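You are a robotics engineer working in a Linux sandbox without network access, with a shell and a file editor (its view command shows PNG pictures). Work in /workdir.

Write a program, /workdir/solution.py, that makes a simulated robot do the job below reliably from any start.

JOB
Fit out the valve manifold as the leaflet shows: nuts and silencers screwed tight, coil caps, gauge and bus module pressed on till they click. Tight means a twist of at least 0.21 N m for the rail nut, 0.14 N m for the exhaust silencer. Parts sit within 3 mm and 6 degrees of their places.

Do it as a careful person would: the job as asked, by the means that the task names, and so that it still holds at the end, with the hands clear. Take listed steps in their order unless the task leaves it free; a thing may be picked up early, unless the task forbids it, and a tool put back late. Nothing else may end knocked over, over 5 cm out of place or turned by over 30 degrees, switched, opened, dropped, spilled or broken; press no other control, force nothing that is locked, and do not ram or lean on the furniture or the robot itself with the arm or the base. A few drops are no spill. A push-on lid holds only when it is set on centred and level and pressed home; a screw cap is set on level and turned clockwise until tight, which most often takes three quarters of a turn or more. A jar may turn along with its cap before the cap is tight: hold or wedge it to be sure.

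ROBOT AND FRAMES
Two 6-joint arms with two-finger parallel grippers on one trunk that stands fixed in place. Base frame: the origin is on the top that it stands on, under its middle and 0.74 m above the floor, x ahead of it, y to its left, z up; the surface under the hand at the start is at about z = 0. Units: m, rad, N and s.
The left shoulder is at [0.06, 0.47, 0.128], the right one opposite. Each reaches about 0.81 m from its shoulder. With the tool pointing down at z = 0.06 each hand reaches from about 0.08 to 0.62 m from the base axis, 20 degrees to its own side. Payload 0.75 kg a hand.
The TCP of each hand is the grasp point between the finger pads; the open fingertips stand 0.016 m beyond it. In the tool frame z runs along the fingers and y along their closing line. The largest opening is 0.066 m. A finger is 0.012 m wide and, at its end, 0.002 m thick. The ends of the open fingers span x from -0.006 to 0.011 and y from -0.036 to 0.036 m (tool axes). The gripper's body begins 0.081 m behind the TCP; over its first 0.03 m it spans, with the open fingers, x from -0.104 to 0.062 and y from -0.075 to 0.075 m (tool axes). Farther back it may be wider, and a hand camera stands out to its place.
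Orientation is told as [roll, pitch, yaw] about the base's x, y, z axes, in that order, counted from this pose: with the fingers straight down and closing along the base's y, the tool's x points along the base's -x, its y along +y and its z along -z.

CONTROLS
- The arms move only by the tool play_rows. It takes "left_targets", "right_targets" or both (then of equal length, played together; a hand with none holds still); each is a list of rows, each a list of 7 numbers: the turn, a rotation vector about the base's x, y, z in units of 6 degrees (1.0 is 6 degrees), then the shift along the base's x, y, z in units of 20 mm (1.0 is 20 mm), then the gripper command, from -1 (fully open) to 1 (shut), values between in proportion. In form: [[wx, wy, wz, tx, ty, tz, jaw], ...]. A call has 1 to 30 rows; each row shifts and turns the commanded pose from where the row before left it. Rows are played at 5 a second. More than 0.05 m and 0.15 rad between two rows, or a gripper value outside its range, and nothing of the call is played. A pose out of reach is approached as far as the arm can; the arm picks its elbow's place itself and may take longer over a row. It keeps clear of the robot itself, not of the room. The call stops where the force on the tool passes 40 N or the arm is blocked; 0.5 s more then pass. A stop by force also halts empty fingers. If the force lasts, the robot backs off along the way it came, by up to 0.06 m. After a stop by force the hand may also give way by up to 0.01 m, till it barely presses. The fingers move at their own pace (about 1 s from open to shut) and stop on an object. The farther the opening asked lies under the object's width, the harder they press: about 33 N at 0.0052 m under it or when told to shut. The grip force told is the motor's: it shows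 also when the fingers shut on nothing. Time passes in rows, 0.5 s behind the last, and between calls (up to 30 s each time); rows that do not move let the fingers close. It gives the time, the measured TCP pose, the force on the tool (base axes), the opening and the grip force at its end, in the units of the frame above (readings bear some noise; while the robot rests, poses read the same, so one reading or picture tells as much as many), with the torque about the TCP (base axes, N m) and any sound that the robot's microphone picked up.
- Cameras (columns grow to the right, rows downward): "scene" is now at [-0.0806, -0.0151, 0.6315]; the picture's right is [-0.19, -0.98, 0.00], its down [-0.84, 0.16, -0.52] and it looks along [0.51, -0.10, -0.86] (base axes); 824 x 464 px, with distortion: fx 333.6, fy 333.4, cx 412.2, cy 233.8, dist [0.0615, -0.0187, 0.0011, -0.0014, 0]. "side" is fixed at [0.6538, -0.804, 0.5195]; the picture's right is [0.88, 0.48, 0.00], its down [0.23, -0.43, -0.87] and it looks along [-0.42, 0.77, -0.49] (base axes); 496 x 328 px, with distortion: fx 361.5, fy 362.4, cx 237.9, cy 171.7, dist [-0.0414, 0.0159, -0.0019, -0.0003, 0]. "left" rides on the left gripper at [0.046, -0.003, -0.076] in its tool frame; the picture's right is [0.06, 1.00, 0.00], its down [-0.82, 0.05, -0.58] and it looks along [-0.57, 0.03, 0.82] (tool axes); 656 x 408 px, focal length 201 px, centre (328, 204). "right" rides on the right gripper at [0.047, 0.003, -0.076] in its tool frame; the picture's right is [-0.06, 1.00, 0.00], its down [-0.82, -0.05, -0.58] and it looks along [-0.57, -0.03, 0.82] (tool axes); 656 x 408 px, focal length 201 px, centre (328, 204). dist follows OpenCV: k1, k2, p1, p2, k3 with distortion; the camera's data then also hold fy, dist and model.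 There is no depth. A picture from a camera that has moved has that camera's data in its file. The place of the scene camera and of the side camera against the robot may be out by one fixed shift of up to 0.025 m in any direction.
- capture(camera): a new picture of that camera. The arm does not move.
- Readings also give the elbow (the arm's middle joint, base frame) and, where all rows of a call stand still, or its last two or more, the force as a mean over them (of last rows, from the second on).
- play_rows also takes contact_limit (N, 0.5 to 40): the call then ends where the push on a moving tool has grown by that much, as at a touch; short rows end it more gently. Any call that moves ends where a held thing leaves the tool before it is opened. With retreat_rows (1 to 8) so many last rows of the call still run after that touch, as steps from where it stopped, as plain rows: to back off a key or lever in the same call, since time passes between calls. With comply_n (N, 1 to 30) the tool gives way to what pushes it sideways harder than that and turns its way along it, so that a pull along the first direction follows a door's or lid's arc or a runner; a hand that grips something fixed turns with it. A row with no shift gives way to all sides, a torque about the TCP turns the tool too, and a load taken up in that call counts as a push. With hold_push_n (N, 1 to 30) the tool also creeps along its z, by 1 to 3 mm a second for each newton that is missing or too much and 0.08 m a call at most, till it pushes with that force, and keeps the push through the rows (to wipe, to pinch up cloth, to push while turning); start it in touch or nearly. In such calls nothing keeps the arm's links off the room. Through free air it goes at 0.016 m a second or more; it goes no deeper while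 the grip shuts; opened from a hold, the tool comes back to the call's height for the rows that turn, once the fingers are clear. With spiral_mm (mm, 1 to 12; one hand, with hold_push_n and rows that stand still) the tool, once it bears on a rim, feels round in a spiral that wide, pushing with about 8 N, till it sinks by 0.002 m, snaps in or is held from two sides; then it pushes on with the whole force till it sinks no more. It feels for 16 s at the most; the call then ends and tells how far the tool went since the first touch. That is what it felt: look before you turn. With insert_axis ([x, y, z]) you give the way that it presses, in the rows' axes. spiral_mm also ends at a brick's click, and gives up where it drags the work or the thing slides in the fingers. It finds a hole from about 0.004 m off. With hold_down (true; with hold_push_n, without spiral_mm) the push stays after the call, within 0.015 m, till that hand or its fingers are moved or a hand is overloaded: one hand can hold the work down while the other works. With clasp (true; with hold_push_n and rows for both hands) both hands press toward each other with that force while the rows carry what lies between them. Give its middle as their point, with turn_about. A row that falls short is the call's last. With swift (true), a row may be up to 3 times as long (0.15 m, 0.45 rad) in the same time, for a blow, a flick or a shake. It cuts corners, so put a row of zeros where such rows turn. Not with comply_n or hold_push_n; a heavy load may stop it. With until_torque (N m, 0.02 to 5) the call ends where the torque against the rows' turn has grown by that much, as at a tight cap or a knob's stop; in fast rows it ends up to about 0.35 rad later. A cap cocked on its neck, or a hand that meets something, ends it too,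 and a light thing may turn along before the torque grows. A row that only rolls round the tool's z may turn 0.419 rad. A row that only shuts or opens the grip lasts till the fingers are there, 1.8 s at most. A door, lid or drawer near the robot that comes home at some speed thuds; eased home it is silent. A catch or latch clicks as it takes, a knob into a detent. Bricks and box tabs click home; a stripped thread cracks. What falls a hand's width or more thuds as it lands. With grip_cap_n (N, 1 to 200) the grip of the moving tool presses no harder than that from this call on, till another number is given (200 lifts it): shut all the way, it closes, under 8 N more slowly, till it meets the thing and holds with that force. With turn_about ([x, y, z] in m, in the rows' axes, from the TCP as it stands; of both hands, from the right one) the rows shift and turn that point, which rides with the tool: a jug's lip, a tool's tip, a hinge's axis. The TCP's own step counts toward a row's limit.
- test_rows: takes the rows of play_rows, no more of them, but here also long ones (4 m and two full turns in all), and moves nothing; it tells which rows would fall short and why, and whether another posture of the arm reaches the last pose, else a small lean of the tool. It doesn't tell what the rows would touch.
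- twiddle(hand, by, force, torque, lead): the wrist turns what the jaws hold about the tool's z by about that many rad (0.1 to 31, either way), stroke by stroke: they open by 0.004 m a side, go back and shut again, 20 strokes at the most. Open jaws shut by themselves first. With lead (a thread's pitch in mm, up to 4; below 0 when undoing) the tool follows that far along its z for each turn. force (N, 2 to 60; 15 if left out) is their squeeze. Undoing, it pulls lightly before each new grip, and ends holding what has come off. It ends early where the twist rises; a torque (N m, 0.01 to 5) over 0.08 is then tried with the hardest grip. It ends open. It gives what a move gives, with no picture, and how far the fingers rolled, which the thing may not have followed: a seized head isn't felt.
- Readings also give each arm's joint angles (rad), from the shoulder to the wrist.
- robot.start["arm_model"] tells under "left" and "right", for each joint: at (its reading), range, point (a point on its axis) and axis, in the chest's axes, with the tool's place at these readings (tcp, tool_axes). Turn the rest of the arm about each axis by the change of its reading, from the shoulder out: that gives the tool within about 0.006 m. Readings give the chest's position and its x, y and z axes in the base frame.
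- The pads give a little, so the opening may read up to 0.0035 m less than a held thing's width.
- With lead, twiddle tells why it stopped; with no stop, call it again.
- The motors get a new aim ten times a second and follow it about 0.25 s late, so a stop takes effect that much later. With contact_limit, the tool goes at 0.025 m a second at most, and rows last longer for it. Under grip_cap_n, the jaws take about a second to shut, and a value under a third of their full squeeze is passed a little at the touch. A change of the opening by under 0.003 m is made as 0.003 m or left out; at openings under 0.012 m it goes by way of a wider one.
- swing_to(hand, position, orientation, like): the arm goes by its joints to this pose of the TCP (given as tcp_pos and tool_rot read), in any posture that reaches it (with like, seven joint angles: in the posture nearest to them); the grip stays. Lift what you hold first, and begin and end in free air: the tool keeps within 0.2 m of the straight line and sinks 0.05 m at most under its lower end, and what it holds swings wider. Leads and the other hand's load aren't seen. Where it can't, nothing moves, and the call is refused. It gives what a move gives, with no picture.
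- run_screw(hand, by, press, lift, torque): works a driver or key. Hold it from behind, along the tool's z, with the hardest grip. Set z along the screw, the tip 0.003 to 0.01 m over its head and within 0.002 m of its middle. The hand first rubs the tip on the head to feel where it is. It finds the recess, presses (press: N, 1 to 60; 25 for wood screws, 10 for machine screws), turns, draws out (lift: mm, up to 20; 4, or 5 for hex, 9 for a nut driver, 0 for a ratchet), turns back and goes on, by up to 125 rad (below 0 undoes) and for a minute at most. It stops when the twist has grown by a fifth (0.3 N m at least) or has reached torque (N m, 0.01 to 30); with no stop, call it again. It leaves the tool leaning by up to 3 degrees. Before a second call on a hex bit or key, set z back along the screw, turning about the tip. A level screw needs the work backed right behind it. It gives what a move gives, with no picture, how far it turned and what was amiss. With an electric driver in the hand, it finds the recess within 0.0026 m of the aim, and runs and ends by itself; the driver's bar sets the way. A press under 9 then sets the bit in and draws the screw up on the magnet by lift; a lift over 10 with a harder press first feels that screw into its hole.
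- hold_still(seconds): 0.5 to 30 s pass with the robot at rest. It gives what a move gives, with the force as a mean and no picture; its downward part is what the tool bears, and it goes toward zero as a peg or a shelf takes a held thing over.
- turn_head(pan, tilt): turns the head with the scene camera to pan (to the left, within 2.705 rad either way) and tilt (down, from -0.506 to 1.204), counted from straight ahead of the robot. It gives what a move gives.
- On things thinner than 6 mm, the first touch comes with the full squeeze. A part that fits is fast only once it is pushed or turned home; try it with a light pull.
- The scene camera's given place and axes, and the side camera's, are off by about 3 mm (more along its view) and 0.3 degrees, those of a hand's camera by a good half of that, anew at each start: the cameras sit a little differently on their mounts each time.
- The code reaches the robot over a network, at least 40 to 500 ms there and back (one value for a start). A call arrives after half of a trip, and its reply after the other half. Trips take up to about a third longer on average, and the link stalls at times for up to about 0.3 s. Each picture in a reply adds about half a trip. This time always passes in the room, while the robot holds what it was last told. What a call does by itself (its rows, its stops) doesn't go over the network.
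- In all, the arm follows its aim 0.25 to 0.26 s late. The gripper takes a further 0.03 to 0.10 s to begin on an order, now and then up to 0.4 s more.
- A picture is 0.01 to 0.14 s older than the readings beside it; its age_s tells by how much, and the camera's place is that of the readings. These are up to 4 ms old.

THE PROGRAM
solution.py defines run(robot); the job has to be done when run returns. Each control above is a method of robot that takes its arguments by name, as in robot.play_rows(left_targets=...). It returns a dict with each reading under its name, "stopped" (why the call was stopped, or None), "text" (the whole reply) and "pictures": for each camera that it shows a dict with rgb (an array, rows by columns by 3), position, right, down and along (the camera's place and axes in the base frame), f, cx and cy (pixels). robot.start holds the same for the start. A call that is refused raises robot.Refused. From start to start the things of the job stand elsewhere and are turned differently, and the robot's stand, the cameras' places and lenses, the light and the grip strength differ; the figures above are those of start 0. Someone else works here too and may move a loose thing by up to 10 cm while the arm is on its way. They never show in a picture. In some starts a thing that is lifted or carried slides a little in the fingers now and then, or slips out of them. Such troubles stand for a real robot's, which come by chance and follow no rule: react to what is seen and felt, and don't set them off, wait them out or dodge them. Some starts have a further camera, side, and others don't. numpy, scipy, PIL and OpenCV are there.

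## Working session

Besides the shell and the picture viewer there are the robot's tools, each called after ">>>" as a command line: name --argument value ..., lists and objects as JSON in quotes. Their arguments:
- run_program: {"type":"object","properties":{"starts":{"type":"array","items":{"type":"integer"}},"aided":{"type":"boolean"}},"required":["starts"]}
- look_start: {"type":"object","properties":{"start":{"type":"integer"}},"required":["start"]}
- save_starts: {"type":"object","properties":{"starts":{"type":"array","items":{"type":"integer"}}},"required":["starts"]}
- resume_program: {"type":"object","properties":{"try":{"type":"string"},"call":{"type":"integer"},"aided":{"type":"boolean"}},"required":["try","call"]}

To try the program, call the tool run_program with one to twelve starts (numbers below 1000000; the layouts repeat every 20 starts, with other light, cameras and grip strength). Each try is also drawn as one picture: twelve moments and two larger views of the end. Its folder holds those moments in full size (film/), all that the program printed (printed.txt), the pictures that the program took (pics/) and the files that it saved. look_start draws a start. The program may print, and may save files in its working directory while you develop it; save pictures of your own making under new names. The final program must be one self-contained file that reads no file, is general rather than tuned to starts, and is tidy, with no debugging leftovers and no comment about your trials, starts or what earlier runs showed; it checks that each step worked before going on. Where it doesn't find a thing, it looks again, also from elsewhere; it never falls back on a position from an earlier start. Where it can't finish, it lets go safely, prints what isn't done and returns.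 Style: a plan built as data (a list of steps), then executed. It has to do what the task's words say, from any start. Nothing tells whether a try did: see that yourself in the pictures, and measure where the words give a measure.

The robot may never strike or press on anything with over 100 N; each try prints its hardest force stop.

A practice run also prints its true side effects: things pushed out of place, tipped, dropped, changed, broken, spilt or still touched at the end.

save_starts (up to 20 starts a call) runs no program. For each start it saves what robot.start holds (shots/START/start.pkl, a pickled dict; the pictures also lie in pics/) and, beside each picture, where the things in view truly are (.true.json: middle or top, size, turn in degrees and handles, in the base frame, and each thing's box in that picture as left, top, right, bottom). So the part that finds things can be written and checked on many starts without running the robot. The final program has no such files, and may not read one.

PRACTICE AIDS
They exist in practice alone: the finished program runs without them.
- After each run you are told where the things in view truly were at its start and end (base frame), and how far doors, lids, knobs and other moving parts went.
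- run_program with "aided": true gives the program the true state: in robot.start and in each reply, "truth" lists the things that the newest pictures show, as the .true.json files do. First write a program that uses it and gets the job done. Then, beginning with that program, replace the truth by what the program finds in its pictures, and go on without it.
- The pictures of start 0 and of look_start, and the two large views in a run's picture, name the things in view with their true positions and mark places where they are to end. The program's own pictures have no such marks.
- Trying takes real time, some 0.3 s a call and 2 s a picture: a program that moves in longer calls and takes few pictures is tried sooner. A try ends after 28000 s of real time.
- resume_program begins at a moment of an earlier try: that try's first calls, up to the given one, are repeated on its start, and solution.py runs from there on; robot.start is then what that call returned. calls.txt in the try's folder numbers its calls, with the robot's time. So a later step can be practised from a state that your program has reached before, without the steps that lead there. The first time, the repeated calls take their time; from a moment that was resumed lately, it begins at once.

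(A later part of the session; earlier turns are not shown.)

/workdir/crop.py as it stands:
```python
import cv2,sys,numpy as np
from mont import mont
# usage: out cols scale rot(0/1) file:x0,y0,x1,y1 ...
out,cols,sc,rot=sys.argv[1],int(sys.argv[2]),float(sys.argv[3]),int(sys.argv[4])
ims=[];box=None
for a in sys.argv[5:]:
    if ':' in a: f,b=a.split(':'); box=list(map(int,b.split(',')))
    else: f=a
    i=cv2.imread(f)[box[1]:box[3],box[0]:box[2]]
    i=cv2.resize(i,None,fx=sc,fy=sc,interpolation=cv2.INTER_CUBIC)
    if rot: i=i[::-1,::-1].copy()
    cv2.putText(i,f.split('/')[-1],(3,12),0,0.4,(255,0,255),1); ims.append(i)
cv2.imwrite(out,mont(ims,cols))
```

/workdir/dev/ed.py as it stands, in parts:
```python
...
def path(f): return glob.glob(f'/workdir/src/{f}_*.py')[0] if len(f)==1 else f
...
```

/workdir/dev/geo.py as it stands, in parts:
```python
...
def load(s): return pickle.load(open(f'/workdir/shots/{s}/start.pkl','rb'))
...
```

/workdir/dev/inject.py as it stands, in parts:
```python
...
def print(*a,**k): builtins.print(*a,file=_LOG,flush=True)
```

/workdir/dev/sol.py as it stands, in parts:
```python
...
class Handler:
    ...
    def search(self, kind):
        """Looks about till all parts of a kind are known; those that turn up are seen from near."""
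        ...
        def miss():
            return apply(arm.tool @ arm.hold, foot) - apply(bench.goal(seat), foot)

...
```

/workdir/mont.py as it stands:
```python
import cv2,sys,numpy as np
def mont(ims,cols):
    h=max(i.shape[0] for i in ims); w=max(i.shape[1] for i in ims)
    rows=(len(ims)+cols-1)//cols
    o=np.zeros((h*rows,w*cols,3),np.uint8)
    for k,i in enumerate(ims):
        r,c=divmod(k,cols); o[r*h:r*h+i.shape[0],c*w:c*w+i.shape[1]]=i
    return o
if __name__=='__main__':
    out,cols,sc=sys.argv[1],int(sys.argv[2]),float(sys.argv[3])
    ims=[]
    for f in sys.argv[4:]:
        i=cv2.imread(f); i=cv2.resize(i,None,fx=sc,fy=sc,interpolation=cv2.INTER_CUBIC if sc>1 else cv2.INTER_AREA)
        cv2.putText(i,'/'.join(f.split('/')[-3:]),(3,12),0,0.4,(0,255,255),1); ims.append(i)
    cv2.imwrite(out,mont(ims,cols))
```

View /workdir/v/a.png

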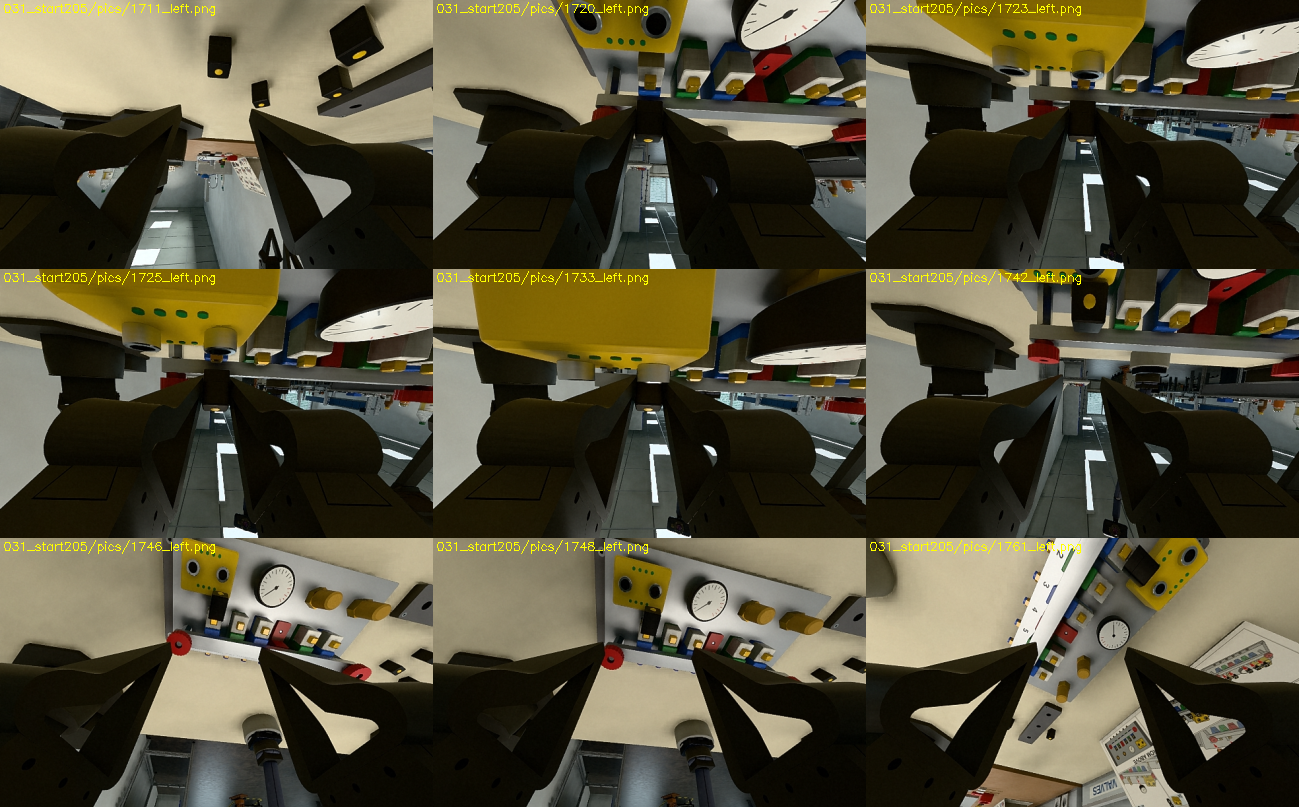

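```bash
cd /workdir && cat src/h_grasp.py
```

```text
# -------------------------------------------------------------------------------------- grasps

@dataclass
class Grasp:
    """How an arm takes a part to a seat; hold is the part's pose in the tool frame."""
    arm: Arm
    width: float
    hold: np.ndarray
    pick: np.ndarray
    pick_opening: float
    seat: Seat
    drop_opening: float
    cost: float


def hand_gap(tool, opening, placed, floor=0.0):
    """How near the gripper comes to the table or to any of the placed shapes."""
    points = apply(tool, HAND_POINTS + HAND_SIDES * opening)
    table = (points[:, 2] - HAND_MARGINS).min() - floor
    return table if table < -2 * MM else min(gap_to(points, placed, HAND_MARGINS), table)


def awkwardness(arm, tools):
    """A cost for each of an array of tool poses; infinite where the arm can't work so."""
    strain, slant = arm.strain(tools), np.arccos(np.clip(-tools[..., 2, 2], -1, 1))
    usable = (strain < 1) & (slant < 62 * DEG) & (np.abs(tools[..., 2, 1]) < 0.5)
    roll = backward(arm.shoulder, tools)[..., 5]
    cost = strain ** 2 + slant + slant ** 2 + 8 * np.abs(tools[..., 2, 1]) + 0.02 * roll ** 2
    return np.where(usable, cost, np.inf)


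class Planner:
    """Works out how to take one part to a seat, if need be by way of other places."""

    PITCHES = (*range(-180, 180, 15), -52, -38, -8, 8, 38, 52)
    # Beside a wall the fingers come in canted; the part lines up with them as they shut.
    CANTS = np.array([0, -9, 9, -18, 18]) * DEG
    # By how many mm each finger may stand off the part, the room that it then needs, and the cost.
    PICK_SPARES = ((9, 2.0, 0), (6, 1.5, 0.4), (3.5, 1, 1.2), (2.5, -1, 6))
    DROP_SPARES = ((5, 2.0, 0), (3.5, 1, 0.2), (2.5, 0, 1))
    EASY, HOPELESS = 4, 50

    def __init__(self, bench, part):
        self.bench, self.part, self.kind = bench, part, part.kind
        self.placed, self.known = bench.obstacles(but=part), {}
        self.turns = self.kind.twins(np.eye(4))
        holds = []
        for (place, axis, width, dislike), flip, pitch, depth in itertools.product(
                self.kind.grips, (0, 180), self.PITCHES, (8, 12)):
            R = rot_z((flip + 90 * (axis != "y")) * DEG) @ DOWNWARD @ rot_y(pitch * DEG)
            canted = [pose(R @ rot_x(cant), np.array(place) * MM)
                      @ shift(z=-(depth + abs(cant) * (width / 2 + 4)) * MM) for cant in self.CANTS]
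            holds.append((canted, width * MM, dislike + depth / 4 - 2))
        self.tools, self.widths, self.dislikes = map(np.array, zip(*holds))

    def room_to_open(self, tool, arm, width, spares, floor=0.0):
        """The widest opening for which the fingers have room, and a cost for having little."""
        key = (tool.round(4) + 0.0).tobytes(), arm, spares
            self.known[key] = None, np.inf
            shut = hand_gap(tool, width, self.placed, floor)
            for spare, least, cost in spares:
                opening = min(width + 2 * spare * MM, WIDEST)
                if shut > least * MM and hand_gap(tool, opening, self.placed, floor) > least * MM:
                    if arm.can_work_at(tool):
                        self.known[key] = opening, cost
                    break

    def roomiest(self, tools, costs, limit, *needs):
        """The cost, index and opening of the cheapest of some tool poses, counting their room."""
        best = np.inf, None, None
        for k in np.argsort(costs):
            if costs[k] >= min(limit, best[0]):
                break
            opening, extra = self.room_to_open(tools[k], *needs)
            if costs[k] + extra < best[0]:
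                best = costs[k] + extra, k, opening
        return best

    def grasp(self, start, seats, limit=HOPELESS):
        """The easiest way to take the part from a pose to one of some seats, or None."""
        tools, turns, dislikes, seats = self.tools, self.turns, self.dislikes, self.twins(seats)
        if all(seat.dial for seat in seats):
            eyes = tools[:, 0] @ self.bench.arms[0].mount
            dislikes = dislikes + 4 * (eyes[:, 2, 3] < self.kind.shape.high[2] + 0.03)
            tools, turns = np.concatenate(turns[:len(turns) // 2, None, None] @ tools), turns[:1]
        widths, dislikes = np.resize(self.widths, len(tools)), np.resize(dislikes, len(tools))
        picks = (start @ turns @ tools[:, :, None]).reshape(len(tools), -1, 4, 4)
        drops = np.array([self.bench.goal(seat) for seat in seats]) @ tools[:, :1]
        best, floor = None, min(apply(start, self.kind.shape.corners)[:, 2].min(), 0)
        for arm in self.bench.arms:
            travel = 0.1 * norm(picks[..., :3, :] - arm.tool[:3], axis=(-2, -1))
            pick_costs = awkwardness(arm, picks) + travel + dislikes[:, None]
            for tool in self.part.missed_from:
                pick_costs += norm((picks - tool)[..., :3, :] * [1, 1, 1, 8], axis=(-2, -1)) < 0.3
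            drop_costs = 1.5 * awkwardness(arm, drops)
            bounds = pick_costs.min(1) + drop_costs.min(1)
            for hold in np.argsort(bounds):
                if bounds[hold] >= limit:
                    break
                width = widths[hold]
                cost, pick, pick_opening = self.roomiest(
                    picks[hold], pick_costs[hold], limit, arm, width, self.PICK_SPARES, floor)
                extra, drop, drop_opening = self.roomiest(
                    drops[hold], drop_costs[hold], limit - cost, arm, width, self.DROP_SPARES)
                if cost + extra < limit:
                    limit = cost + extra
                    held = inverse(tools[hold, 0])
                    best = Grasp(arm, width, held, picks[hold, pick], pick_opening, seats[drop],
                                 drop_opening, limit)
        return best

    def twins(self, seats):
        return [replace(seat, place=seat.place @ turn)
                for seat in seats for turn in (self.turns[:1] if seat.dial else self.turns)]

    @cached_property
    def free_spots(self):
        """Some clear places on the table: between the arms, and in easy reach of each."""
        level = self.bench.manifold[2, 3]
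        grid = np.mgrid[0.1:0.5:0.02, -0.44:0.45:0.02, level:level + 1].reshape(3, -1).T
        probes = grid + UP * 4 * MM
        room = np.min([shape.distance(apply(inverse(T), probes)) for shape, T in self.placed], 0)
        cramped = 3 * np.maximum(0.055 - room + min(self.kind.shape.radius, 0.05), 0)
        ranges = np.array([norm((grid - arm.shoulder)[:, :2], axis=1) for arm in self.bench.arms])
        spots = []
        for cost in (ranges.max(0), *(np.abs(ranges - 0.38) + 0.2 * np.abs(grid[:, 1]))):
            cost = np.where(room > 0.04, cost + cramped, np.inf)
            for _ in range(2):
                if np.isfinite(cost.min()):
                    spots.append(grid[cost.argmin()])
                    cost[norm(grid - spots[-1], axis=1) < 0.07] = np.inf
        return [inverse(self.bench.manifold) @ shift(*spot) for spot in spots]

    def on_table(self, rests, angles):
        """Seats on the table in which the part has room."""
        seats = [Seat("the table", self.kind, spot @ pose(rot_z(angle * DEG)) @ rest)
                 for spot in self.free_spots for rest in rests for angle in angles]
        return [seat for seat in seats
                if clearance(self.kind.shape, self.bench.goal(seat), self.placed) > 0.01]

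    @cached_property
    def stands(self):
        """Seats in which the part can be set down upright; one with a stem needs a hole."""
        if not self.kind.stem:
            return self.on_table(self.kind.rests[:1], range(0, 360 // self.kind.folds, 30))
        holes = [np.r_[at, RACK_TOP] * MM for at in RACK_HOLES]
        others = [part.middle for part in self.bench.lying() if part is not self.part]
        return [Seat("the rack", self.kind, shift(*hole - UP * self.kind.stem), self.kind.stem)
                for hole in holes
                if all(norm((p - apply(self.bench.manifold, hole))[:2]) > 0.04 for p in others)]

    @cached_property
    def beds(self):
        """Seats in which the part can be laid down in other ways."""
        return self.on_table(self.kind.rests[1:], range(0, 360, 45))

    def by_way_of(self, stops, seats, limit=HOPELESS):
        """The first grasp of the easiest way to some seats that leads over one of some stops."""
        best = None
        for stop in stops if seats else ():
            first = self.grasp(self.part.pose, [stop], limit)
            second = first and self.grasp(self.bench.goal(stop), seats, limit - first.cost)
            if second:
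                limit = first.cost + second.cost
                best = replace(first, cost=limit)
        return best

    def first_move(self, seat):
        """The grasp with which to begin taking the part to a seat, or None.

        If a dial can't easily be turned right on the way, it is turned once it stands in its seat.
        """
        direct = self.grasp(self.part.pose, [seat])
        easy = self.EASY / 2 if seat.dial else self.EASY
        if direct and (direct.cost < easy or self.bench.sits(seat, self.part.pose)):
            return direct
        if seat.dial:
            return self.first_move(replace(seat, name=f"{seat.name} at all", dial=False))
        limit = direct.cost - 1 - 3 * self.part.moves if direct else self.HOPELESS
        return (self.by_way_of(self.stands, [seat], limit)
                or direct
                or self.by_way_of(self.beds, [seat] + self.stands[::2])
                or self.by_way_of(self.beds[::3], self.beds[::7]))

    def spare_seat(self, arm):
        """A seat in which an arm can leave the part as it now holds it, and the opening there."""
        for seats in map(self.twins, (self.stands, self.beds)):
            tools = np.array([self.bench.goal(seat) @ inverse(arm.hold) for seat in seats])
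            costs = awkwardness(arm, tools) if seats else []
            for k in np.argsort(costs)[:np.isfinite(costs).sum()]:
                width = arm.opening + 2 * MM
                opening, _ = self.room_to_open(tools[k], arm, width, self.DROP_SPARES)
                if opening:
                    return seats[k], opening
        raise Trouble(f"there is nowhere to leave the {self.kind.name}")
```

```bash
cd /workdir && cat src/g_bench.py
```

```text
# ----------------------------------------------------------------------------------- the bench

@dataclass(eq=False)
class Part:
    kind: Kind
    pose: np.ndarray
    seen_from: float = 1.0
    fitted: bool = False
    moves: int = 0
    turned: float = 0.0
    missed_from: tuple = ()

    @property
    def middle(self):
        return apply(self.pose, self.kind.shape.middle)


@dataclass(eq=False)
class Seat:
    """A place for a part, as a pose in the manifold's frame.

    Coming down, the part meets it at the height entry. It then sinks to the height rest, and the
    remainder of the way it has to be pressed or screwed. A round part with a dial has to be
    turned so that the dial reads from the front.
    """
    name: str
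    kind: Kind
    place: np.ndarray
    entry: float = 0.0
    rest: float = 0.0
    dial: bool = False


def misfit(kind, T, goal):
    """How far a part at T is from a goal pose: aside, above and turned."""
    local, (*aside, above) = inverse(goal) @ T, T[:3, 3] - goal[:3, 3]
    turn = wrap(heading(local), 2 * np.pi / kind.folds) * (kind.folds != ROUND)
    return norm(aside), above, np.hypot(lean(local), turn)


class Bench:
    """What is known of the things on the table, kept up to date from the pictures."""

    CLOSE = 0.24
    SURE, LIKELY = 0.8, 0.55

    def __init__(self, arms, manifold, leaflet):
        self.arms = arms
        self.calibration = Calibration(arms, manifold)
        self.leaflet = inverse(manifold) @ leaflet
        self.parts = []
        self.ruled_out = []
        self.upset = {GAUGE}

    @property
    def manifold(self):
        return self.calibration.manifold

    def lying(self):
        return [part for part in self.parts if all(part is not arm.load for arm in self.arms)]

    def loose(self, kind=None):
        return [part for part in self.lying() if not part.fitted and kind in (None, part.kind)]

    def placed(self, but=None):
        """Everything that stands on the table, as (shape, pose) pairs."""
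        return ([(MANIFOLD, self.manifold), (RACK, self.manifold),
                 (LEAFLET, self.manifold @ self.leaflet), (TRUNK, np.eye(4))]
                + [(part.kind.shape, part.pose) for part in self.lying() if part is not but])

    def obstacles(self, but=None):
        return self.placed(but) + [(WALLS, self.manifold)]

    def goal(self, seat):
        return self.manifold @ seat.place

    def sits(self, seat, T):
        """Whether a part at T rests in a seat."""
        aside, above, turned = misfit(seat.kind, T, self.goal(seat))
        slack = 3 * MM + seat.kind.shape.radius / 50
        return aside < slack and above < seat.rest + 2.7 * MM and turned < 7 * DEG

    def forget(self, part):
        self.parts.remove(part)
        self.ruled_out.append(part)

    def locate(self, picture, part, freedom=leeway(3, 3)):
        """Corrects the pose of a part that may be tilted; tells whether it is there."""
        others = picture.behind_or_before(part.kind.shape, part.pose, self.placed(but=part))
        score, T = refine(picture, part.kind.shape, part.pose, others, freedom)
        log('  locate', part.kind.name, '%.2f' % score, off(T, part.pose), truth_near(part.kind.name, T[:3, 3]))  # DEV
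        if score > 0.5:
            part.pose = T
        return score > 0.5

    def look(self, arm, touching=False):
        """A picture from a hand, which also tells where the hand is and how it holds its load."""
        picture = arm.picture(self.placed())
        if arm.load:
            picture.riders.append((arm.load.kind.shape, inverse(arm.mount) @ arm.hold))
        self.find_hand(arm, picture)
        if arm.load:
            picture.riders.pop()
            self.find_load(arm, picture, touching)
        keep(picture, self, arm)  # DEV
        return picture

    def find_hand(self, arm, picture):
        """Improves the calibration if the picture shows enough of the manifold."""
        if norm(arm.tool[:2, 3] - self.manifold[:2, 3]) > 0.27:
            return
        freedom, pivot = self.calibration.freedom(arm), arm.tool[:3, 3]
        spread = norm(freedom[:3], 2) + norm(freedom[3:], 2) / 0.2
        if spread > 2 * DEG:
            turn_to_fit(picture, self.placed()[:1], min(1.2 * spread, 14 * DEG))
        sightings = [Sighting(*pair, trust=pair[0] is MANIFOLD) for pair in self.placed()]
        match(picture, sightings, freedom, pivot, spans=(9, 5) if spread > 2 * DEG else (5,))
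        pivot = (picture.pose @ inverse(arm.nominal_mount))[:3, 3]
        doubt = match(picture, sightings, leeway(2, 6), pivot, spans=(3, 2))
        tw = twist_between(arm.tool, picture.pose @ inverse(arm.mount))  # DEV
        log('  hand sup %.2f ext %.0f' % (sightings[0].support, sightings[0].extent), 'innov', tw[:3] / DEG, tw[3:] / MM, 'sd', np.sqrt(np.diag(doubt))[3:] / MM * 10)  # DEV
        if sightings[0].support > 0.8 and sightings[0].extent > 150:
            before = self.manifold
            arm.bloom += 0.3 * (picture.bloom - arm.bloom)
            self.calibration.add(arm, picture.pose, doubt)
            for part in self.parts:
                part.pose = self.manifold @ inverse(before) @ part.pose
        picture.pose, picture.bloom = arm.tool @ arm.mount, arm.bloom

    def find_load(self, arm, picture, touching):
        """Finds how the part sits in the fingers, where it may have slid or swung.

        A part that is touching its seat shows badly, so then only a clear change counts.
        """
        shape, tool = arm.load.kind.shape, arm.tool
        sliding = np.kron(np.eye(2), tool[:3, :3]) @ leeway((1, 3, 1), (1.5, 0.5, 1.2))
        others = picture.behind_or_before(shape, tool @ arm.hold, self.placed())

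        def fit(T, freedom=sliding):
            sighting = Sighting(shape, T, freedom, trust=0.3)
            match(picture, [sighting] + [Sighting(*other, trust=0) for other in others])
            return sighting

        def colours(T):
            return best_turn(picture, [(shape, T)] + others, NO_TURN, 4)[0]

        def merit(sighting):
            return sighting.support ** 2 * sighting.extent * (1.35 if sighting is expected else 1)

        best = expected = fit(tool @ arm.hold, None if touching else sliding)
        if expected.support < 0.85:
            slid = [tool @ nudge(np.r_[0, a * DEG, 0, x * MM, 0, z * MM], UP * 0.01) @ arm.hold
                    for a in range(-24, 25, 12) for x in range(-8, 9, 4) for z in range(-8, 9, 4)]
            rivals = sorted(slid, key=colours)[-4:] + [tool @ arm.hold]
            best = max(expected, *map(fit, rivals), key=merit)
        tw = twist_between(arm.hold, inverse(tool) @ best.pose)  # DEV
        log('  load sup %.2f>%.2f ext %.0f' % (expected.support, best.support, best.extent), 'change', tw[:3] / DEG, tw[3:] / MM)  # DEV
        if best.support > 0.55:
            arm.hold = inverse(tool) @ best.pose

    def overview(self, data):
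        """A picture from a fixed camera, with the camera's place corrected by the manifold."""
        picture = Picture(data, placed=self.placed())
        turn_to_fit(picture, self.placed()[:1], 2.5 * DEG)
        middle = self.manifold[:3, 3]
        pixel, picture.pose = picture.pixels(middle), camera_pose(data)
        picture.pose[:3, 3] += middle - picture.on_level(pixel, middle[2])[0]
        bodies = [pair for arm in self.arms for pair in arm.body()]
        sightings = [Sighting(*pair, trust=pair[0] is MANIFOLD) for pair in self.placed() + bodies]
        match(picture, sightings, leeway(0.3, 10), spans=(4, 2))
        picture.riders = picture.in_view(bodies)
        keep(picture, self, None)  # DEV
        return picture

    def survey(self, picture, within=2.0):
        """Checks the loose parts that a picture shows from near enough, and seeks missing ones."""
        eye = picture.pose[:3, 3]
        for part in sorted(self.loose(), key=lambda part: norm(part.middle - eye)):
            if norm(part.middle - eye) < within:
                self.check(picture, part)
        for kind in KINDS:
            if self.missing(kind):
                self.seek(picture, kind, within)

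    def missing(self, kind):
        return max(kind.count - sum(part.kind is kind for part in self.parts), 0)

    def check(self, picture, part):
        """Corrects the pose of a loose part, or forgets the part if it isn't there.

        The rail shows too faintly on the manifold for one picture to rule it out.
        """
        shape, distance = part.kind.shape, norm(part.middle - picture.pose[:3, 3])
        others = picture.behind_or_before(shape, part.pose, self.placed(but=part), 0.06)
        if exposure(picture, shape, part.pose, others) < 0.6:
            return
        if part.kind is RAIL and part.middle[2] > DECK * MM:
            self.locate(picture, part, leeway(1, 2))
            part.seen_from = min(part.seen_from, distance)
            return
        score, T = best_fit(picture, shape, [part.pose], others, 0.012)
        crowded = clearance(shape, T, others) < 6 * MM
        if crowded and self.may_be_propped(picture, part.kind, part.pose):
            score, T = max((score, T), free_fit(picture, shape, T, others), key=lambda fit: fit[0])
        if self.credit(part.kind, score, T) < (self.SURE if distance < self.CLOSE else self.LIKELY):
            spot = pose(rot_z(heading(part.pose)), [*part.middle[:2], self.manifold[2, 3]])
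            score, T = self.recognise(picture, part.kind, spot, others, (score, T))
        log('  check', part.kind.name, '%.2f d=%.2f' % (score, distance), T[:3, 3] / MM, 'moved', (T[:3, 3] - part.pose[:3, 3]) / MM, 'lean %.0f' % (lean(T) / DEG))  # DEV
        if score > self.LIKELY:
            if distance < max(self.CLOSE, part.seen_from):
                part.pose, part.seen_from = T, distance
        elif distance < self.CLOSE or score < 0.35:
            self.forget(part)

    def credit(self, kind, score, T):
        """A fit's score, less what speaks against a part having fallen over."""
        return score - (lean(T) > 20 * DEG) * (0.06 if kind in self.upset else 0.2)

    def may_be_propped(self, picture, kind, T):
        """Whether a part near T may lie on or against something, and the picture can tell."""
        return kind in self.upset and norm(T[:3, 3] - picture.pose[:3, 3]) < 1.4 * self.CLOSE

    def recognise(self, picture, kind, spot, others, *fits):
        """The most credible fit of a kind of part at a spot, counting in some known fits."""
        upright = identify(picture, kind, spot, others, fallen=False)
        fits = [upright, *fits]
        close = norm(spot[:3, 3] - picture.pose[:3, 3]) < self.CLOSE
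        if kind in self.upset or close and upright[0] < self.SURE:
            fits.append(identify(picture, kind, spot, others, fallen=True))
        if self.may_be_propped(picture, kind, spot) and max(score for score, _ in fits) < 0.88:
            fits.append(identify_propped(picture, kind, spot, others))
        return max(fits, key=lambda fit: self.credit(kind, *fit))

    def seek(self, picture, kind, within):
        """Adds the likeliest parts of a kind that a picture shows."""
        eye, placed, fits = picture.pose[:3, 3], self.placed(), []
        for spot in patches(picture, kind, self.manifold, placed):
            distance = norm(spot[:3, 3] - eye)
            taken = [T[:3, 3] for score, T in fits if score > 0.65]
            if distance > self.CLOSE:
                taken += [part.middle for part in self.ruled_out if part.kind is kind]
            fresh = all(norm(spot[:2, 3] - point[:2]) > kind.shape.radius for point in taken)
            if fresh and distance < within:
                score, T = self.recognise(picture, kind, spot, placed)
                if score > self.LIKELY and exposure(picture, kind.shape, T, placed, 0.2) > 0.7:
                    fits.append((score, T))
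            if sum(score > self.SURE for score, _ in fits) >= self.missing(kind):
                break
        for score, T in sorted(fits, key=lambda fit: -fit[0]):
            part = Part(kind, T, norm(T[:3, 3] - eye))
            if self.missing(kind) and gap_to(part.middle[None], self.placed()) > 4 * MM:
                self.parts.append(part)
                log('  found', kind.name, '%.2f' % score, T[:3, 3] / MM, 'lean %.0f' % (lean(T) / DEG))  # DEV
```

```bash
cd /workdir && cat > dev/t80.py <<'EOF'
import sys,glob,re,collections
rows=[]
for run in sys.argv[1:]:
    for d in sorted(glob.glob(f'/workdir/runs/{run}_start*')):
        cur=None
        for l in open(d+'/log.txt'):
            if '=====' in l: step=l.split('=====')[1].strip(); cur=None
            m=re.search(r'choose (\w+) cost ([\d.]+) (.*?) \[.*slant (\d+)',l)
            if m:
                cur=dict(s=d.split('start')[1],step=step,arm=m[1],cost=float(m[2]),seat=m[3],ps=int(m[4]),false=0,stop=0,hs=None,tr='',push=0,spiral=0); rows.append(cur)
            if cur is None: continue
            m=re.search(r'pick miss.*cost ([\d.]+)',l)
            if m: cur['c2']=float(m[1])
            m=re.search(r'hover .*slant (\d+)',l)
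            if m and cur['hs'] is None: cur['hs']=int(m[1])
            if 'lowered' in l and 'False' in l: cur['false']+=1
            if 'passed its limit' in l: cur['stop']+=1
            if 'spiral_mm' in l: cur['spiral']+=1
            if 'TROUBLE' in l: cur['tr']=l.split('TROUBLE')[1].strip()
            if 'pushed' in l: cur['push']=int(l.split()[-1])
import numpy as np
for kind in ('valve|plate','clamp rail','rail nut','silencer','bus','gauge','coil cap'):
    R=[r for r in rows if re.search(kind,r['step']) and r['hs'] is not None and 'table' not in r['seat']]
    print(kind,len(R),'relays',sum(1 for r in rows if re.search(kind,r['step']) and ('table' in r['seat'] or 'rack' in r['seat'])))
    for lo,hi in ((0,12),(12,22),(22,33),(33,42),(42,90)):
        S=[r for r in R if lo<=r['hs']<hi]
        if S: print('   slant',lo,hi,'n',len(S),'cost %.1f-%.1f'%(min(r['c2'] for r in S),max(r['c2'] for r in S)),'first-miss',sum(r['false']>0 for r in S),'spiral',sum(r['spiral']>0 for r in S),'stops',sum(r['stop'] for r in S),[ (r['s'],r['tr'][:30]) for r in S if r['tr'] and 'slipped' not in r['tr']])
EOF
python dev/t80.py 021 023 025 026 027 028 029 030 2>&1 | tail -50; ls runs | cut -d_ -f1 | uniq -c | tail -12
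```

```text
Traceback (most recent call last):
  File "/workdir/dev/t80.py", line 6, in <module>
    for l in open(d+'/log.txt'):
             ~~~~^^^^^^^^^^^^^^
FileNotFoundError: [Errno 2] No such file or directory: '/workdir/runs/027_start17/log.txt'
      8 020
     12 021
      1 022
      6 023
      6 024
      4 025
     12 026
      1 027
      3 028
     12 029
     12 030
     12 031
```

```bash
cd /workdir && python dev/t80.py 021 026 029 030 2>&1 | tail -50
```

```text
valve|plate 288 relays 53
   slant 0 12 n 236 cost 0.2-2.5 first-miss 11 spiral 0 stops 0 []
   slant 12 22 n 44 cost 0.8-3.8 first-miss 4 spiral 1 stops 0 []
   slant 22 33 n 5 cost 3.1-4.6 first-miss 1 spiral 1 stops 1 []
   slant 33 42 n 3 cost 3.1-3.7 first-miss 2 spiral 1 stops 0 []
clamp rail 49 relays 0
   slant 0 12 n 39 cost 0.0-5.0 first-miss 10 spiral 5 stops 0 [('37', 'the clamp rail does not sit ri')]
   slant 12 22 n 9 cost 1.9-3.1 first-miss 4 spiral 1 stops 0 []
   slant 33 42 n 1 cost 2.5-2.5 first-miss 1 spiral 1 stops 0 [('29', 'the clamp rail does not go int')]
rail nut 96 relays 8
   slant 0 12 n 65 cost 0.0-6.0 first-miss 0 spiral 0 stops 0 []
   slant 12 22 n 10 cost 0.9-1.9 first-miss 0 spiral 0 stops 0 []
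   slant 22 33 n 15 cost 2.0-3.3 first-miss 1 spiral 0 stops 0 []
   slant 33 42 n 6 cost 3.0-3.5 first-miss 0 spiral 0 stops 0 []
silencer 92 relays 0
   slant 0 12 n 81 cost 0.0-1.0 first-miss 3 spiral 0 stops 0 []
   slant 12 22 n 10 cost 1.1-1.8 first-miss 0 spiral 0 stops 0 []
   slant 42 90 n 1 cost 5.6-5.6 first-miss 1 spiral 1 stops 0 []
bus 46 relays 4
   slant 0 12 n 37 cost 0.1-1.0 first-miss 1 spiral 1 stops 2 []
   slant 12 22 n 9 cost 0.9-1.6 first-miss 2 spiral 2 stops 1 []
gauge 63 relays 14
   slant 0 12 n 37 cost 0.0-1.5 first-miss 4 spiral 2 stops 0 [('129', "the gauge can't be turned the ")]
   slant 12 22 n 16 cost 0.9-3.0 first-miss 4 spiral 3 stops 2 [('171', 'the gauge does not sit right o')]
   slant 22 33 n 4 cost 2.2-6.5 first-miss 3 spiral 3 stops 0 []
   slant 33 42 n 1 cost 3.8-3.8 first-miss 1 spiral 1 stops 0 [('124', 'the gauge has shifted too far ')]
   slant 42 90 n 5 cost 3.9-10.4 first-miss 4 spiral 3 stops 1 []
coil cap 225 relays 7
   slant 0 12 n 138 cost 0.0-5.6 first-miss 38 spiral 22 stops 1 []
   slant 12 22 n 65 cost 1.0-7.1 first-miss 14 spiral 6 stops 2 []
   slant 22 33 n 6 cost 2.1-6.3 first-miss 2 spiral 1 stops 0 []
   slant 33 42 n 16 cost 2.3-7.3 first-miss 9 spiral 6 stops 4 []
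```

```bash
cd /workdir && cat > dev/pl.py <<'EOF'
# pl.py START n0 n1 : list pictures of an untraced run with camera positions
import sys,glob,json,os
d=sorted(glob.glob(f'/workdir/runs/*_start{sys.argv[1]}'))[-1]
n0,n1=int(sys.argv[2]),int(sys.argv[3])
fs=sorted((int(os.path.basename(f).split('_')[0]),f) for f in glob.glob(d+'/pics/*.json'))
print(" | ".join(f"{n}{os.path.basename(f).split('_')[1][0]} "+",".join(f"{x*1000:.0f}" for x in json.load(open(f))['position']) for n,f in fs if n0<=n<=n1))
EOF
python dev/pl.py 208 1480 1800; cat src/e_arm.py | sed -n 60,330p
```

```text
1638r 290,-151,203 | 1646r 298,-151,189 | 1649r 319,-151,192 | 1651r 320,-152,186 | 1661r 321,-152,171 | 1664r 322,-152,191 | 1666r 326,-152,186 | 1668r 327,-152,180 | 1674r 325,-152,166 | 1685r 320,-150,212 | 1689r 285,-152,205 | 1703r 184,-533,164 | 1726r 336,-185,200 | 1728r 337,-186,194 | 1730r 337,-186,190 | 1738r 336,-185,175


class Arm:
    """One arm. Its methods take and give true tool poses, not those that the motors report.

    errors holds what makes the two differ: the joints' offsets, the tilt and shift of the
    mounting, the links' bending, and the tilt and shift of the hand's camera.
    """

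    ERROR_SPREADS = np.repeat([0.02, 0.06, 0.025, 0.04, 0.005, 0.002, 0.008, 0.003, 0.0015],
                              [3, 1, 1, 1, 3, 3, 4, 3, 3])
    STIFFNESS = np.array([43, 265, 227, 10.4, 37, 10.4])
    FRICTION = np.array([2.7, 7.5, 5.1, 3.3, 4.5, 3.8]) * 1e-3

    def __init__(self, robot, name):
        self.robot, self.name, self.shoulder = robot, name, SHOULDERS[name]
        self.key = f"{name}_targets"
        self.errors = np.zeros(len(self.ERROR_SPREADS))
        self.clicks, self.bloom = 0, BLOOM
        self.read(robot.start)
        self.nominal_mount = inverse(self.reading) @ camera_pose(robot.start["pictures"][name])
        self.drag = np.zeros(6)
        self.aim = self.aim_for(self.joints)
        self.jaw = WIDEST
        self.load, self.hold, self.dropped = None, None, None
        self.elbow_room = 0.09

    def read(self, reply):
        roll, pitch, yaw = reply[f"{self.name}_tool_rot"]
        self.reading = pose(rot_z(yaw) @ rot_y(pitch) @ rot_x(roll) @ DOWNWARD,
                            reply[f"{self.name}_tcp_pos"])
        self.joints = backward(self.shoulder, self.reading)
        self.opening = reply[f"{self.name}_opening"]
        self.force = np.array(reply[f"{self.name}_contact_force"])  # DEV
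        self.twist = reply[f"{self.name}_ft_torque"][2]
        heard = str(reply.get("heard"))
        self.clicks += heard.count("snap") + heard.count("click") - heard.count("pop")
        self.reply = reply

    @staticmethod
    def offsets(q, errors):
        upper, fore, hand = np.sin([q[1] + BEND, q[1] + q[2], q[1] + q[2] + q[4]])
        return errors[:6] + [0, errors[12] * upper + errors[13] * fore, errors[14] * fore,
                             0, errors[15] * hand, 0]

    def tool_at(self, q, errors):
        return (nudge(errors[6:12], self.shoulder)
                @ forward(self.shoulder, q + self.offsets(q, errors)))

    def mount_at(self, errors):
        return self.nominal_mount @ nudge(errors[16:], np.zeros(3))

    @property
    def tool(self):
        return self.tool_at(self.joints, self.errors)

    @property
    def mount(self):
        return self.mount_at(self.errors)

    def body(self):
        """The arm's shapes with their poses."""
        q = self.joints + self.errors[:6]
        upper = pose(rot_z(q[0]) @ rot_y(q[1]), self.shoulder)
        fore = upper @ pose(rot_y(q[2]), UPPER_ARM * rot_y(BEND)[:, 2])
        return list(zip(LINKS, (upper, fore, self.tool))) + fingers(self.tool, self.opening)

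    def joints_for(self, T):
        q = backward(self.shoulder, inverse(nudge(self.errors[6:12], self.shoulder)) @ T)
        return q - self.offsets(q - self.errors[:6], self.errors)

    def aim_for(self, q, push=0.0):
        """Where to aim so that the joints get to q against weight and friction, and push down.

        drag tells for each joint which way it is turning; push is in newtons.
        """
        upper, fore, hand = np.sin([q[1] + BEND, q[1] + q[2], q[1] + q[2] + q[4]])
        weight = 1e-3 * np.array([0, 27.7 * upper + 28.2 * fore + 4.7 * hand - 7,
                                  26.5 * fore + 3 * hand - 15.7,
                                  -12 * np.sin(q[3]) * np.sin(q[4]), 5.3 * hand, 0])
        lead = self.drag * (self.FRICTION + 0.36 * np.abs(weight)) - 0.64 * weight
        if push:
            steps = 1e-4 * np.eye(7, 6)
            *heights, here = (forward(self.shoulder, q + step)[2, 3] for step in steps)
            lead += push * (here - np.array(heights)) / 1e-4 / self.STIFFNESS
        return forward(self.shoulder, q + lead)

    def row(self, twist=np.zeros(6)):
        return [*(twist / np.repeat([6 * DEG, 0.02], 3)).tolist(), float(1 - 2 * self.jaw / WIDEST)]

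    def rows_to(self, aim):
        twist, self.aim = twist_between(self.aim, aim), aim
        count = int(max(norm(twist[:3]) / 0.148, norm(twist[3:]) / 0.049)) + 1
        return [self.row(twist / count)] * count

    def outcome(self, reply):
        """Takes in the reply to a move; tells whether the move ran to its end."""
        self.read(reply)
        trace(self)  # DEV
        short = "out of reach" in reply["text"]
        if short or "is now the measured one" in reply["text"]:
            self.aim = self.reading
        if self.load and ("left the tool" in reply["text"] or self.opening < 6 * MM):
            self.load, self.dropped = None, self.load
            raise Trouble(f"the {self.dropped.kind.name} slipped out of the fingers")
        return not (short or reply["stopped"])

    def play(self, rows, **options):
        batches = [rows[k:k + 30] for k in range(0, len(rows), 30)]
        try:
            return all(self.outcome(self.robot.play_rows(**{self.key: batch}, **options))
                       for batch in batches)
        except self.robot.Refused as refusal:
            self.aim = self.aim_for(self.joints)
            raise Trouble(f"a move was refused: {refusal}") from refusal

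    def swing(self, aim):
        """Sets the aim outright, which also rids it of any drift; it has to be close by."""
        R = aim[:3, :3] @ DOWNWARD
        angles = np.arctan2([R[2, 1], -R[2, 0], R[1, 0]], [R[2, 2], norm(R[:2, 0]), R[0, 0]])
        try:
            reply = self.robot.swing_to(hand=self.name, position=aim[:3, 3].tolist(),
                                        orientation=angles.tolist(),
                                        like=list(self.reply[f"{self.name}_joint angles"]))
        except self.robot.Refused:
            return self.play(self.rows_to(aim) + [self.row()] * 3)
        self.aim = aim
        return self.outcome(reply)

    def follow(self, path, free=True, push=0.0):
        """Moves along a path of poses, which ends either in free air or against something."""
        aims, course = [], self.joints
        for q in map(self.joints_for, path):
            self.drag, course = np.clip(0.3 * self.drag + (q - course) / 2e-3, -1, 1), q
            aims.append(self.aim_for(q, push))
        rows = [row for aim in aims[:len(aims) - free] for row in self.rows_to(aim)]
        return self.play(rows) and self.swing(aims[-1]) if free else self.play(rows + [self.row()])

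    def move(self, T, step=0.03, **options):
        return self.follow(straight(self.tool, T, step), **options)

    def settle(self, T, within, tries=3):
        """Moves to a pose till the tool is that near to it; tells whether it got there."""
        for left in range(tries, -1, -1):
            miss = twist_between(self.tool, T)
            if max(norm(miss[3:5]), abs(miss[5]) / 2, norm(miss[:3]) * 0.04) < within:
                return True
            if not left or not self.move(T, 0.01):
                return False

    def strain(self, T):
        """How awkward a tool pose, or each of an array, is for the arm; over 1 is out of bounds."""
        swivel, shoulder, elbow, fore, wrist, roll = np.moveaxis(backward(self.shoulder, T), -1, 0)
        outward = -np.sin(swivel) * np.sign(self.shoulder[1])
        radius = norm(T[..., :2, 3] - HAND * T[..., :2, 2] - self.shoulder[:2], axis=-1)
        nearness = [(1.15 - elbow) / 0.3, (0.25 - radius) / 0.06, (wrist - 1.95) / 0.17,
                    (0.6 - wrist) / 0.3, (np.abs(roll) - 2.6) / 0.22,
                    1 + (-0.3 * np.sin(shoulder) * outward - self.elbow_room) / 0.04,
                    (np.abs(swivel) - 1.9) / 0.4, (np.abs(fore) - 1.5) / 0.4]
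        return np.maximum(np.max(nearness, axis=0), 0)

    def eased(self, T, pivot=0.0):
        """The pose, leant about a point on its axis as far as it takes to reach it well."""
        axis, centre = unit(np.cross(UP, T[:3, 3] - self.shoulder)), apply(T, UP * pivot)
        angles = np.arange(-50, 51, 2) * DEG
        poses = np.array([nudge(np.r_[axis * a, 0, 0, 0], centre) @ T for a in angles])
        return poses[np.argmin(np.maximum(self.strain(poses), 0.9) + 0.3 * np.abs(angles))]

    def viewpoint(self, target, distance, roll, tilt=(0, 0)):
        """A tool pose from which the camera sees a target clear of the fingers."""
        swivel = np.arctan2(*(target - self.shoulder)[1::-1])
        R = rot_z(swivel) @ rot([tilt[1], -tilt[0], 0]) @ DOWNWARD @ rot_z(roll)
        return pose(R, target - R @ (distance * rot_y(-14 * DEG)[:, 2] + self.mount[:3, 3]))

    def sweep(self, A, B, inset=0.0):
        """Poses from A to B with every joint turning evenly, drawn in by inset, and not dipping."""
        a, b = backward(self.shoulder, A), backward(self.shoulder, B)
        path = [A]
        for share in np.linspace(0, 1, 161):
            T = forward(self.shoulder, a + share * (b - a))
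            T[:2, 3] -= inset * np.sin(np.pi * share) * unit(T[:2, 3] - self.shoulder[:2])
            T[2, 3] = max(T[2, 3], min(A[2, 3], B[2, 3]))
            twist = twist_between(path[-1], T)
            if norm(twist[:3]) > 0.115 or norm(twist[3:]) > 0.036:
                path.append(T)
        return path[1:] + [B]

    def route(self, start, goal, height, inset=0.0):
        """A path that rises to a height, crosses over and comes down."""
        over = [T if T[2, 3] >= height else self.eased(shift(z=height - T[2, 3]) @ T)
                for T in (start, goal)]
        return straight(start, over[0]) + self.sweep(*over, inset) + straight(over[1], goal)

    def hover(self, T):
        """The pose from which the tool comes down to T."""
        return self.eased(raised(T, max(0.04, 0.075 - T[2, 3])))

    def passes(self, path):
        """Whether the arm can follow a path without meeting the robot; if in doubt, it asks."""
        path = path[::-(1 + len(path) // 28)][::-1]
        if not any(map(near_trunk, path)):
            return True
        aims = [self.aim] + [self.aim_for(self.joints_for(T)) for T in path]
        rows = [self.row(twist_between(A, B)) for A, B in zip(aims, aims[1:])]
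        try:
            return "would meet" not in self.robot.test_rows(**{self.key: rows})["text"]
        except self.robot.Refused:
            return False

    def can_work_at(self, T):
        """Whether the tool can come down to a pose, with some play, without meeting the robot."""
        if not near_trunk(T):
            return True
        play = [shift(-3 * MM, y * MM, -2 * MM) @ T for y in (-3, 3)]
        return self.passes(self.route(self.tool, self.hover(T), 0.2)[::-6][::-1] + play)

    def roll(self, angle, step=0.4, **options):
        """Rolls the tool about its own axis."""
        count, twist = int(abs(angle) / step) + 1, np.r_[self.aim[:3, 2] * angle, 0, 0, 0]
        self.aim = nudge(twist, self.aim[:3, 3]) @ self.aim
        self.drag[5] = np.sign(angle)
        return self.play([self.row(twist / count)] * count, **options)

    def relax(self):
        """Takes all push off the tool where it is."""
        self.drag[:] = 0
        self.swing(self.aim_for(self.joints))

    def set_jaw(self, opening):
        if abs(min(opening, WIDEST) - self.jaw) > MM:
            self.jaw = min(opening, WIDEST)
            self.play([self.row()])

    def picture(self, placed):
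        data, own = capture(self.robot, self.name), fingers(inverse(self.mount), self.opening)
        return Picture(data, self.tool @ self.mount, own, placed, self.bloom)


class Calibration:
    """Fits the arms' errors and the manifold's place to the views that the hands had of it."""

    PLACE_FREEDOM = np.diag([0, 0, 0.3 * DEG, 0.012, 0.012, 0.002])[:, 2:]
    SCATTER = np.diag([0.05 * DEG] * 3 + [0.2 * MM] * 3) ** 2

    def __init__(self, arms, rough):
        self.arms, self.rough, self.manifold = arms, rough, rough
        self.size = len(Arm.ERROR_SPREADS)
        self.state = np.zeros(2 * self.size + self.PLACE_FREEDOM.shape[1])
        self.covariance = np.eye(len(self.state))
        self.views = []

    def slots(self, arm):
        first = self.arms.index(arm) * self.size
        return np.r_[first:first + self.size, 2 * self.size:len(self.state)]

    def place(self, values):
        return nudge(self.PLACE_FREEDOM @ values, self.rough[:3, 3]) @ self.rough

    def expected(self, arm, q, values):
        """The pose against the manifold of a frame that rides with the camera, near the TCP."""
        errors = values[:self.size] * Arm.ERROR_SPREADS
        return (inverse(self.place(values[self.size:])) @ arm.tool_at(q, errors)
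                @ arm.mount_at(errors) @ inverse(arm.nominal_mount))

    def linearised(self, arm, q):
        values = self.state[self.slots(arm)]
        T = self.expected(arm, q, values)
        slopes = [twist_between(T, self.expected(arm, q, values + step)) / 1e-3
                  for step in np.eye(len(values)) * 1e-3]
        return values, T, np.array(slopes).T
```

```bash
cd /workdir && python dev/pl.py 208 1200 1480; P=runs/031_start208/pics; python crop.py v/a.png 4 1.1 0 $P/1638_right.png:180,20,470,270 $P/1646_right.png $P/1649_right.png $P/1651_right.png $P/1661_right.png $P/1664_right.png $P/1668_right.png $P/1674_right.png $P/1685_right.png $P/1689_right.png $P/1703_right.png $P/1738_right.png;  awk '$1>1200' runs/031_start208/calls.txt | awk '{if($4!=l){printf "%s %d %s(%d) ", $1,$2,$4,n; n=0}; l=$4; n++}' | sed 's/_rows//g; s/_to//g' | cut -c1-2500
```

```text
1205r 227,-131,149 | 1214r 286,-16,182 | 1216r 283,-16,174 | 1218r 283,-16,172 | 1227r 284,-16,156 | 1238r 277,-362,153 | 1247r 285,-49,183 | 1249r 283,-50,175 | 1251r 282,-50,170 | 1256r 281,-50,163 | 1259r 282,-49,183 | 1262r 282,-49,177 | 1264r 281,-49,172 | 1270r 283,-49,163 | 1272r 283,-49,157 | 1285r 281,-293,159 | 1294r 297,-83,189 | 1296r 297,-83,184 | 1298r 298,-84,179 | 1307r 298,-83,170 | 1310r 298,-83,191 | 1312r 298,-83,184 | 1314r 298,-83,179 | 1325r 299,-83,169 | 1328r 299,-84,163 | 1342r 194,-535,167 | 1408r 477,-373,150 | 1411r 499,-362,140 | 1420r 285,-151,186 | 1422r 285,-151,182 | 1425r 281,-151,178 | 1431r 279,-152,168 | 1434r 279,-151,190 | 1436r 278,-151,184 | 1438r 278,-151,179 | 1445r 279,-150,168 | 1456r 277,-151,212 | 1460r 291,-147,238
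1201 1798 play(0) 1203 1800 capture(2) 1204 1806 play(1) 1205 1807 capture(1) 1206 1809 play(1) 1209 1813 swing(3) 1210 1814 play(1) 1212 1817 swing(2) 1213 1818 test(1) 1215 1822 play(2) 1216 1823 swing(1) 1217 1825 play(1) 1218 1826 capture(1) 1219 1828 play(1) 1221 1831 swing(2) 1222 1832 play(1) 1223 1833 swing(1) 1224 1835 play(1) 1226 1840 swing(2) 1227 1840 capture(1) 1228 1842 swing(1) 1229 1843 capture(1) 1230 1845 swing(1) 1231 1846 capture(1) 1232 1847 swing(1) 1237 1854 play(5) 1240 1858 capture(3) 1241 1860 swing(1) 1243 1862 capture(2) 1244 1864 swing(1) 1245 1864 capture(1) 1246 1866 swing(1) 1247 1867 capture(1) 1248 1869 swing(1) 1254 1877 play(6) 1258 1882 capture(4) 1259 1888 play(1) 1260 1889 capture(1) 1261 1891 play(1) 1264 1895 swing(3) 1265 1897 play(1) 1267 1899 swing(2) 1268 1900 test(1) 1271 1906 play(3) 1272 1908 swing(1) 1273 1909 play(1) 1274 1910 capture(1) 1275 1911 test(1) 1300 1932 play(25) 1302 1935 swing(2) 1303 1935 test(1) 1337 1959 play(34) 1338 1960 swing(1) 1339 1961 capture(1) 1340 1963 play(1) 1341 1964 swing(1) 1342 1965 capture(1) 1343 1968 play(1) 1345 1971 swing(2) 1346 1972 play(1) 1347 1974 swing(1) 1348 1975 play(1) 1350 1983 swing(2) 1351 1984 capture(1) 1352 1986 swing(1) 1353 1986 capture(1) 1354 1988 swing(1) 1355 1989 capture(1) 1356 1990 swing(1) 1357 1992 play(1) 1361 1997 capture(4) 1362 1999 swing(1) 1364 2001 capture(2) 1365 2003 swing(1) 1366 2003 capture(1) 1367 2005 swing(1) 1368 2005 capture(1) 1369 2007 swing(1) 1371 2010 play(2) 1375 2015 capture(4) 1376 2017 play(1) 1382 2026 swing(6) 1383 2028 play(1) 1385 2031 swing(2) 1386 2031 capture(1) 1387 2033 play(1) 1388 2035 swing(1) 1389 2037 play(1) 1390 2038 capture(1) 1391 2039 test(1) 1564 2140 play(173) 1565 2141 swing(1) 1566 2143 play(1) 1567 2143 capture(1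) 1568 2145 play(1) 1570 2148 swing(2) 1571 2150 play(1) 1572 2151 swing(1) 1573 2153 play(1) 1574 2154 swing(1) 1575 2154 capture(1) 1576 2157 play(1) 1577 2158 swing(1) 1578 2159 capture(1) 1579 2161 swing(1) 1580 2161 capture(1) 1581 2163 swing(1) 1586 2170 play(5) 1590 2175 capture(4) 1591 2177 swing(1) 1593 2179 capture(2) 1594 2181 swing(1) 1595 2182 capture(1) 1596 2183 swing(1) 1597 2184 capture(1) 1598 2186 swing(1) 1599 2187 play(1) 1603 2192 capture(4) 1604 2194 play(1) 1609 2201 swing(5) 1610 2203 play(1) 1612 2206 swing(2) 1613 2207 capture(1) 1614 2209 play(1) 1615 2210 swing(1) 1616 2212 play(1) 1617 2213 capture(1) 1618 2214 swing(1) 1621 2218 play(3) 1623 2221 swing(2) 
```

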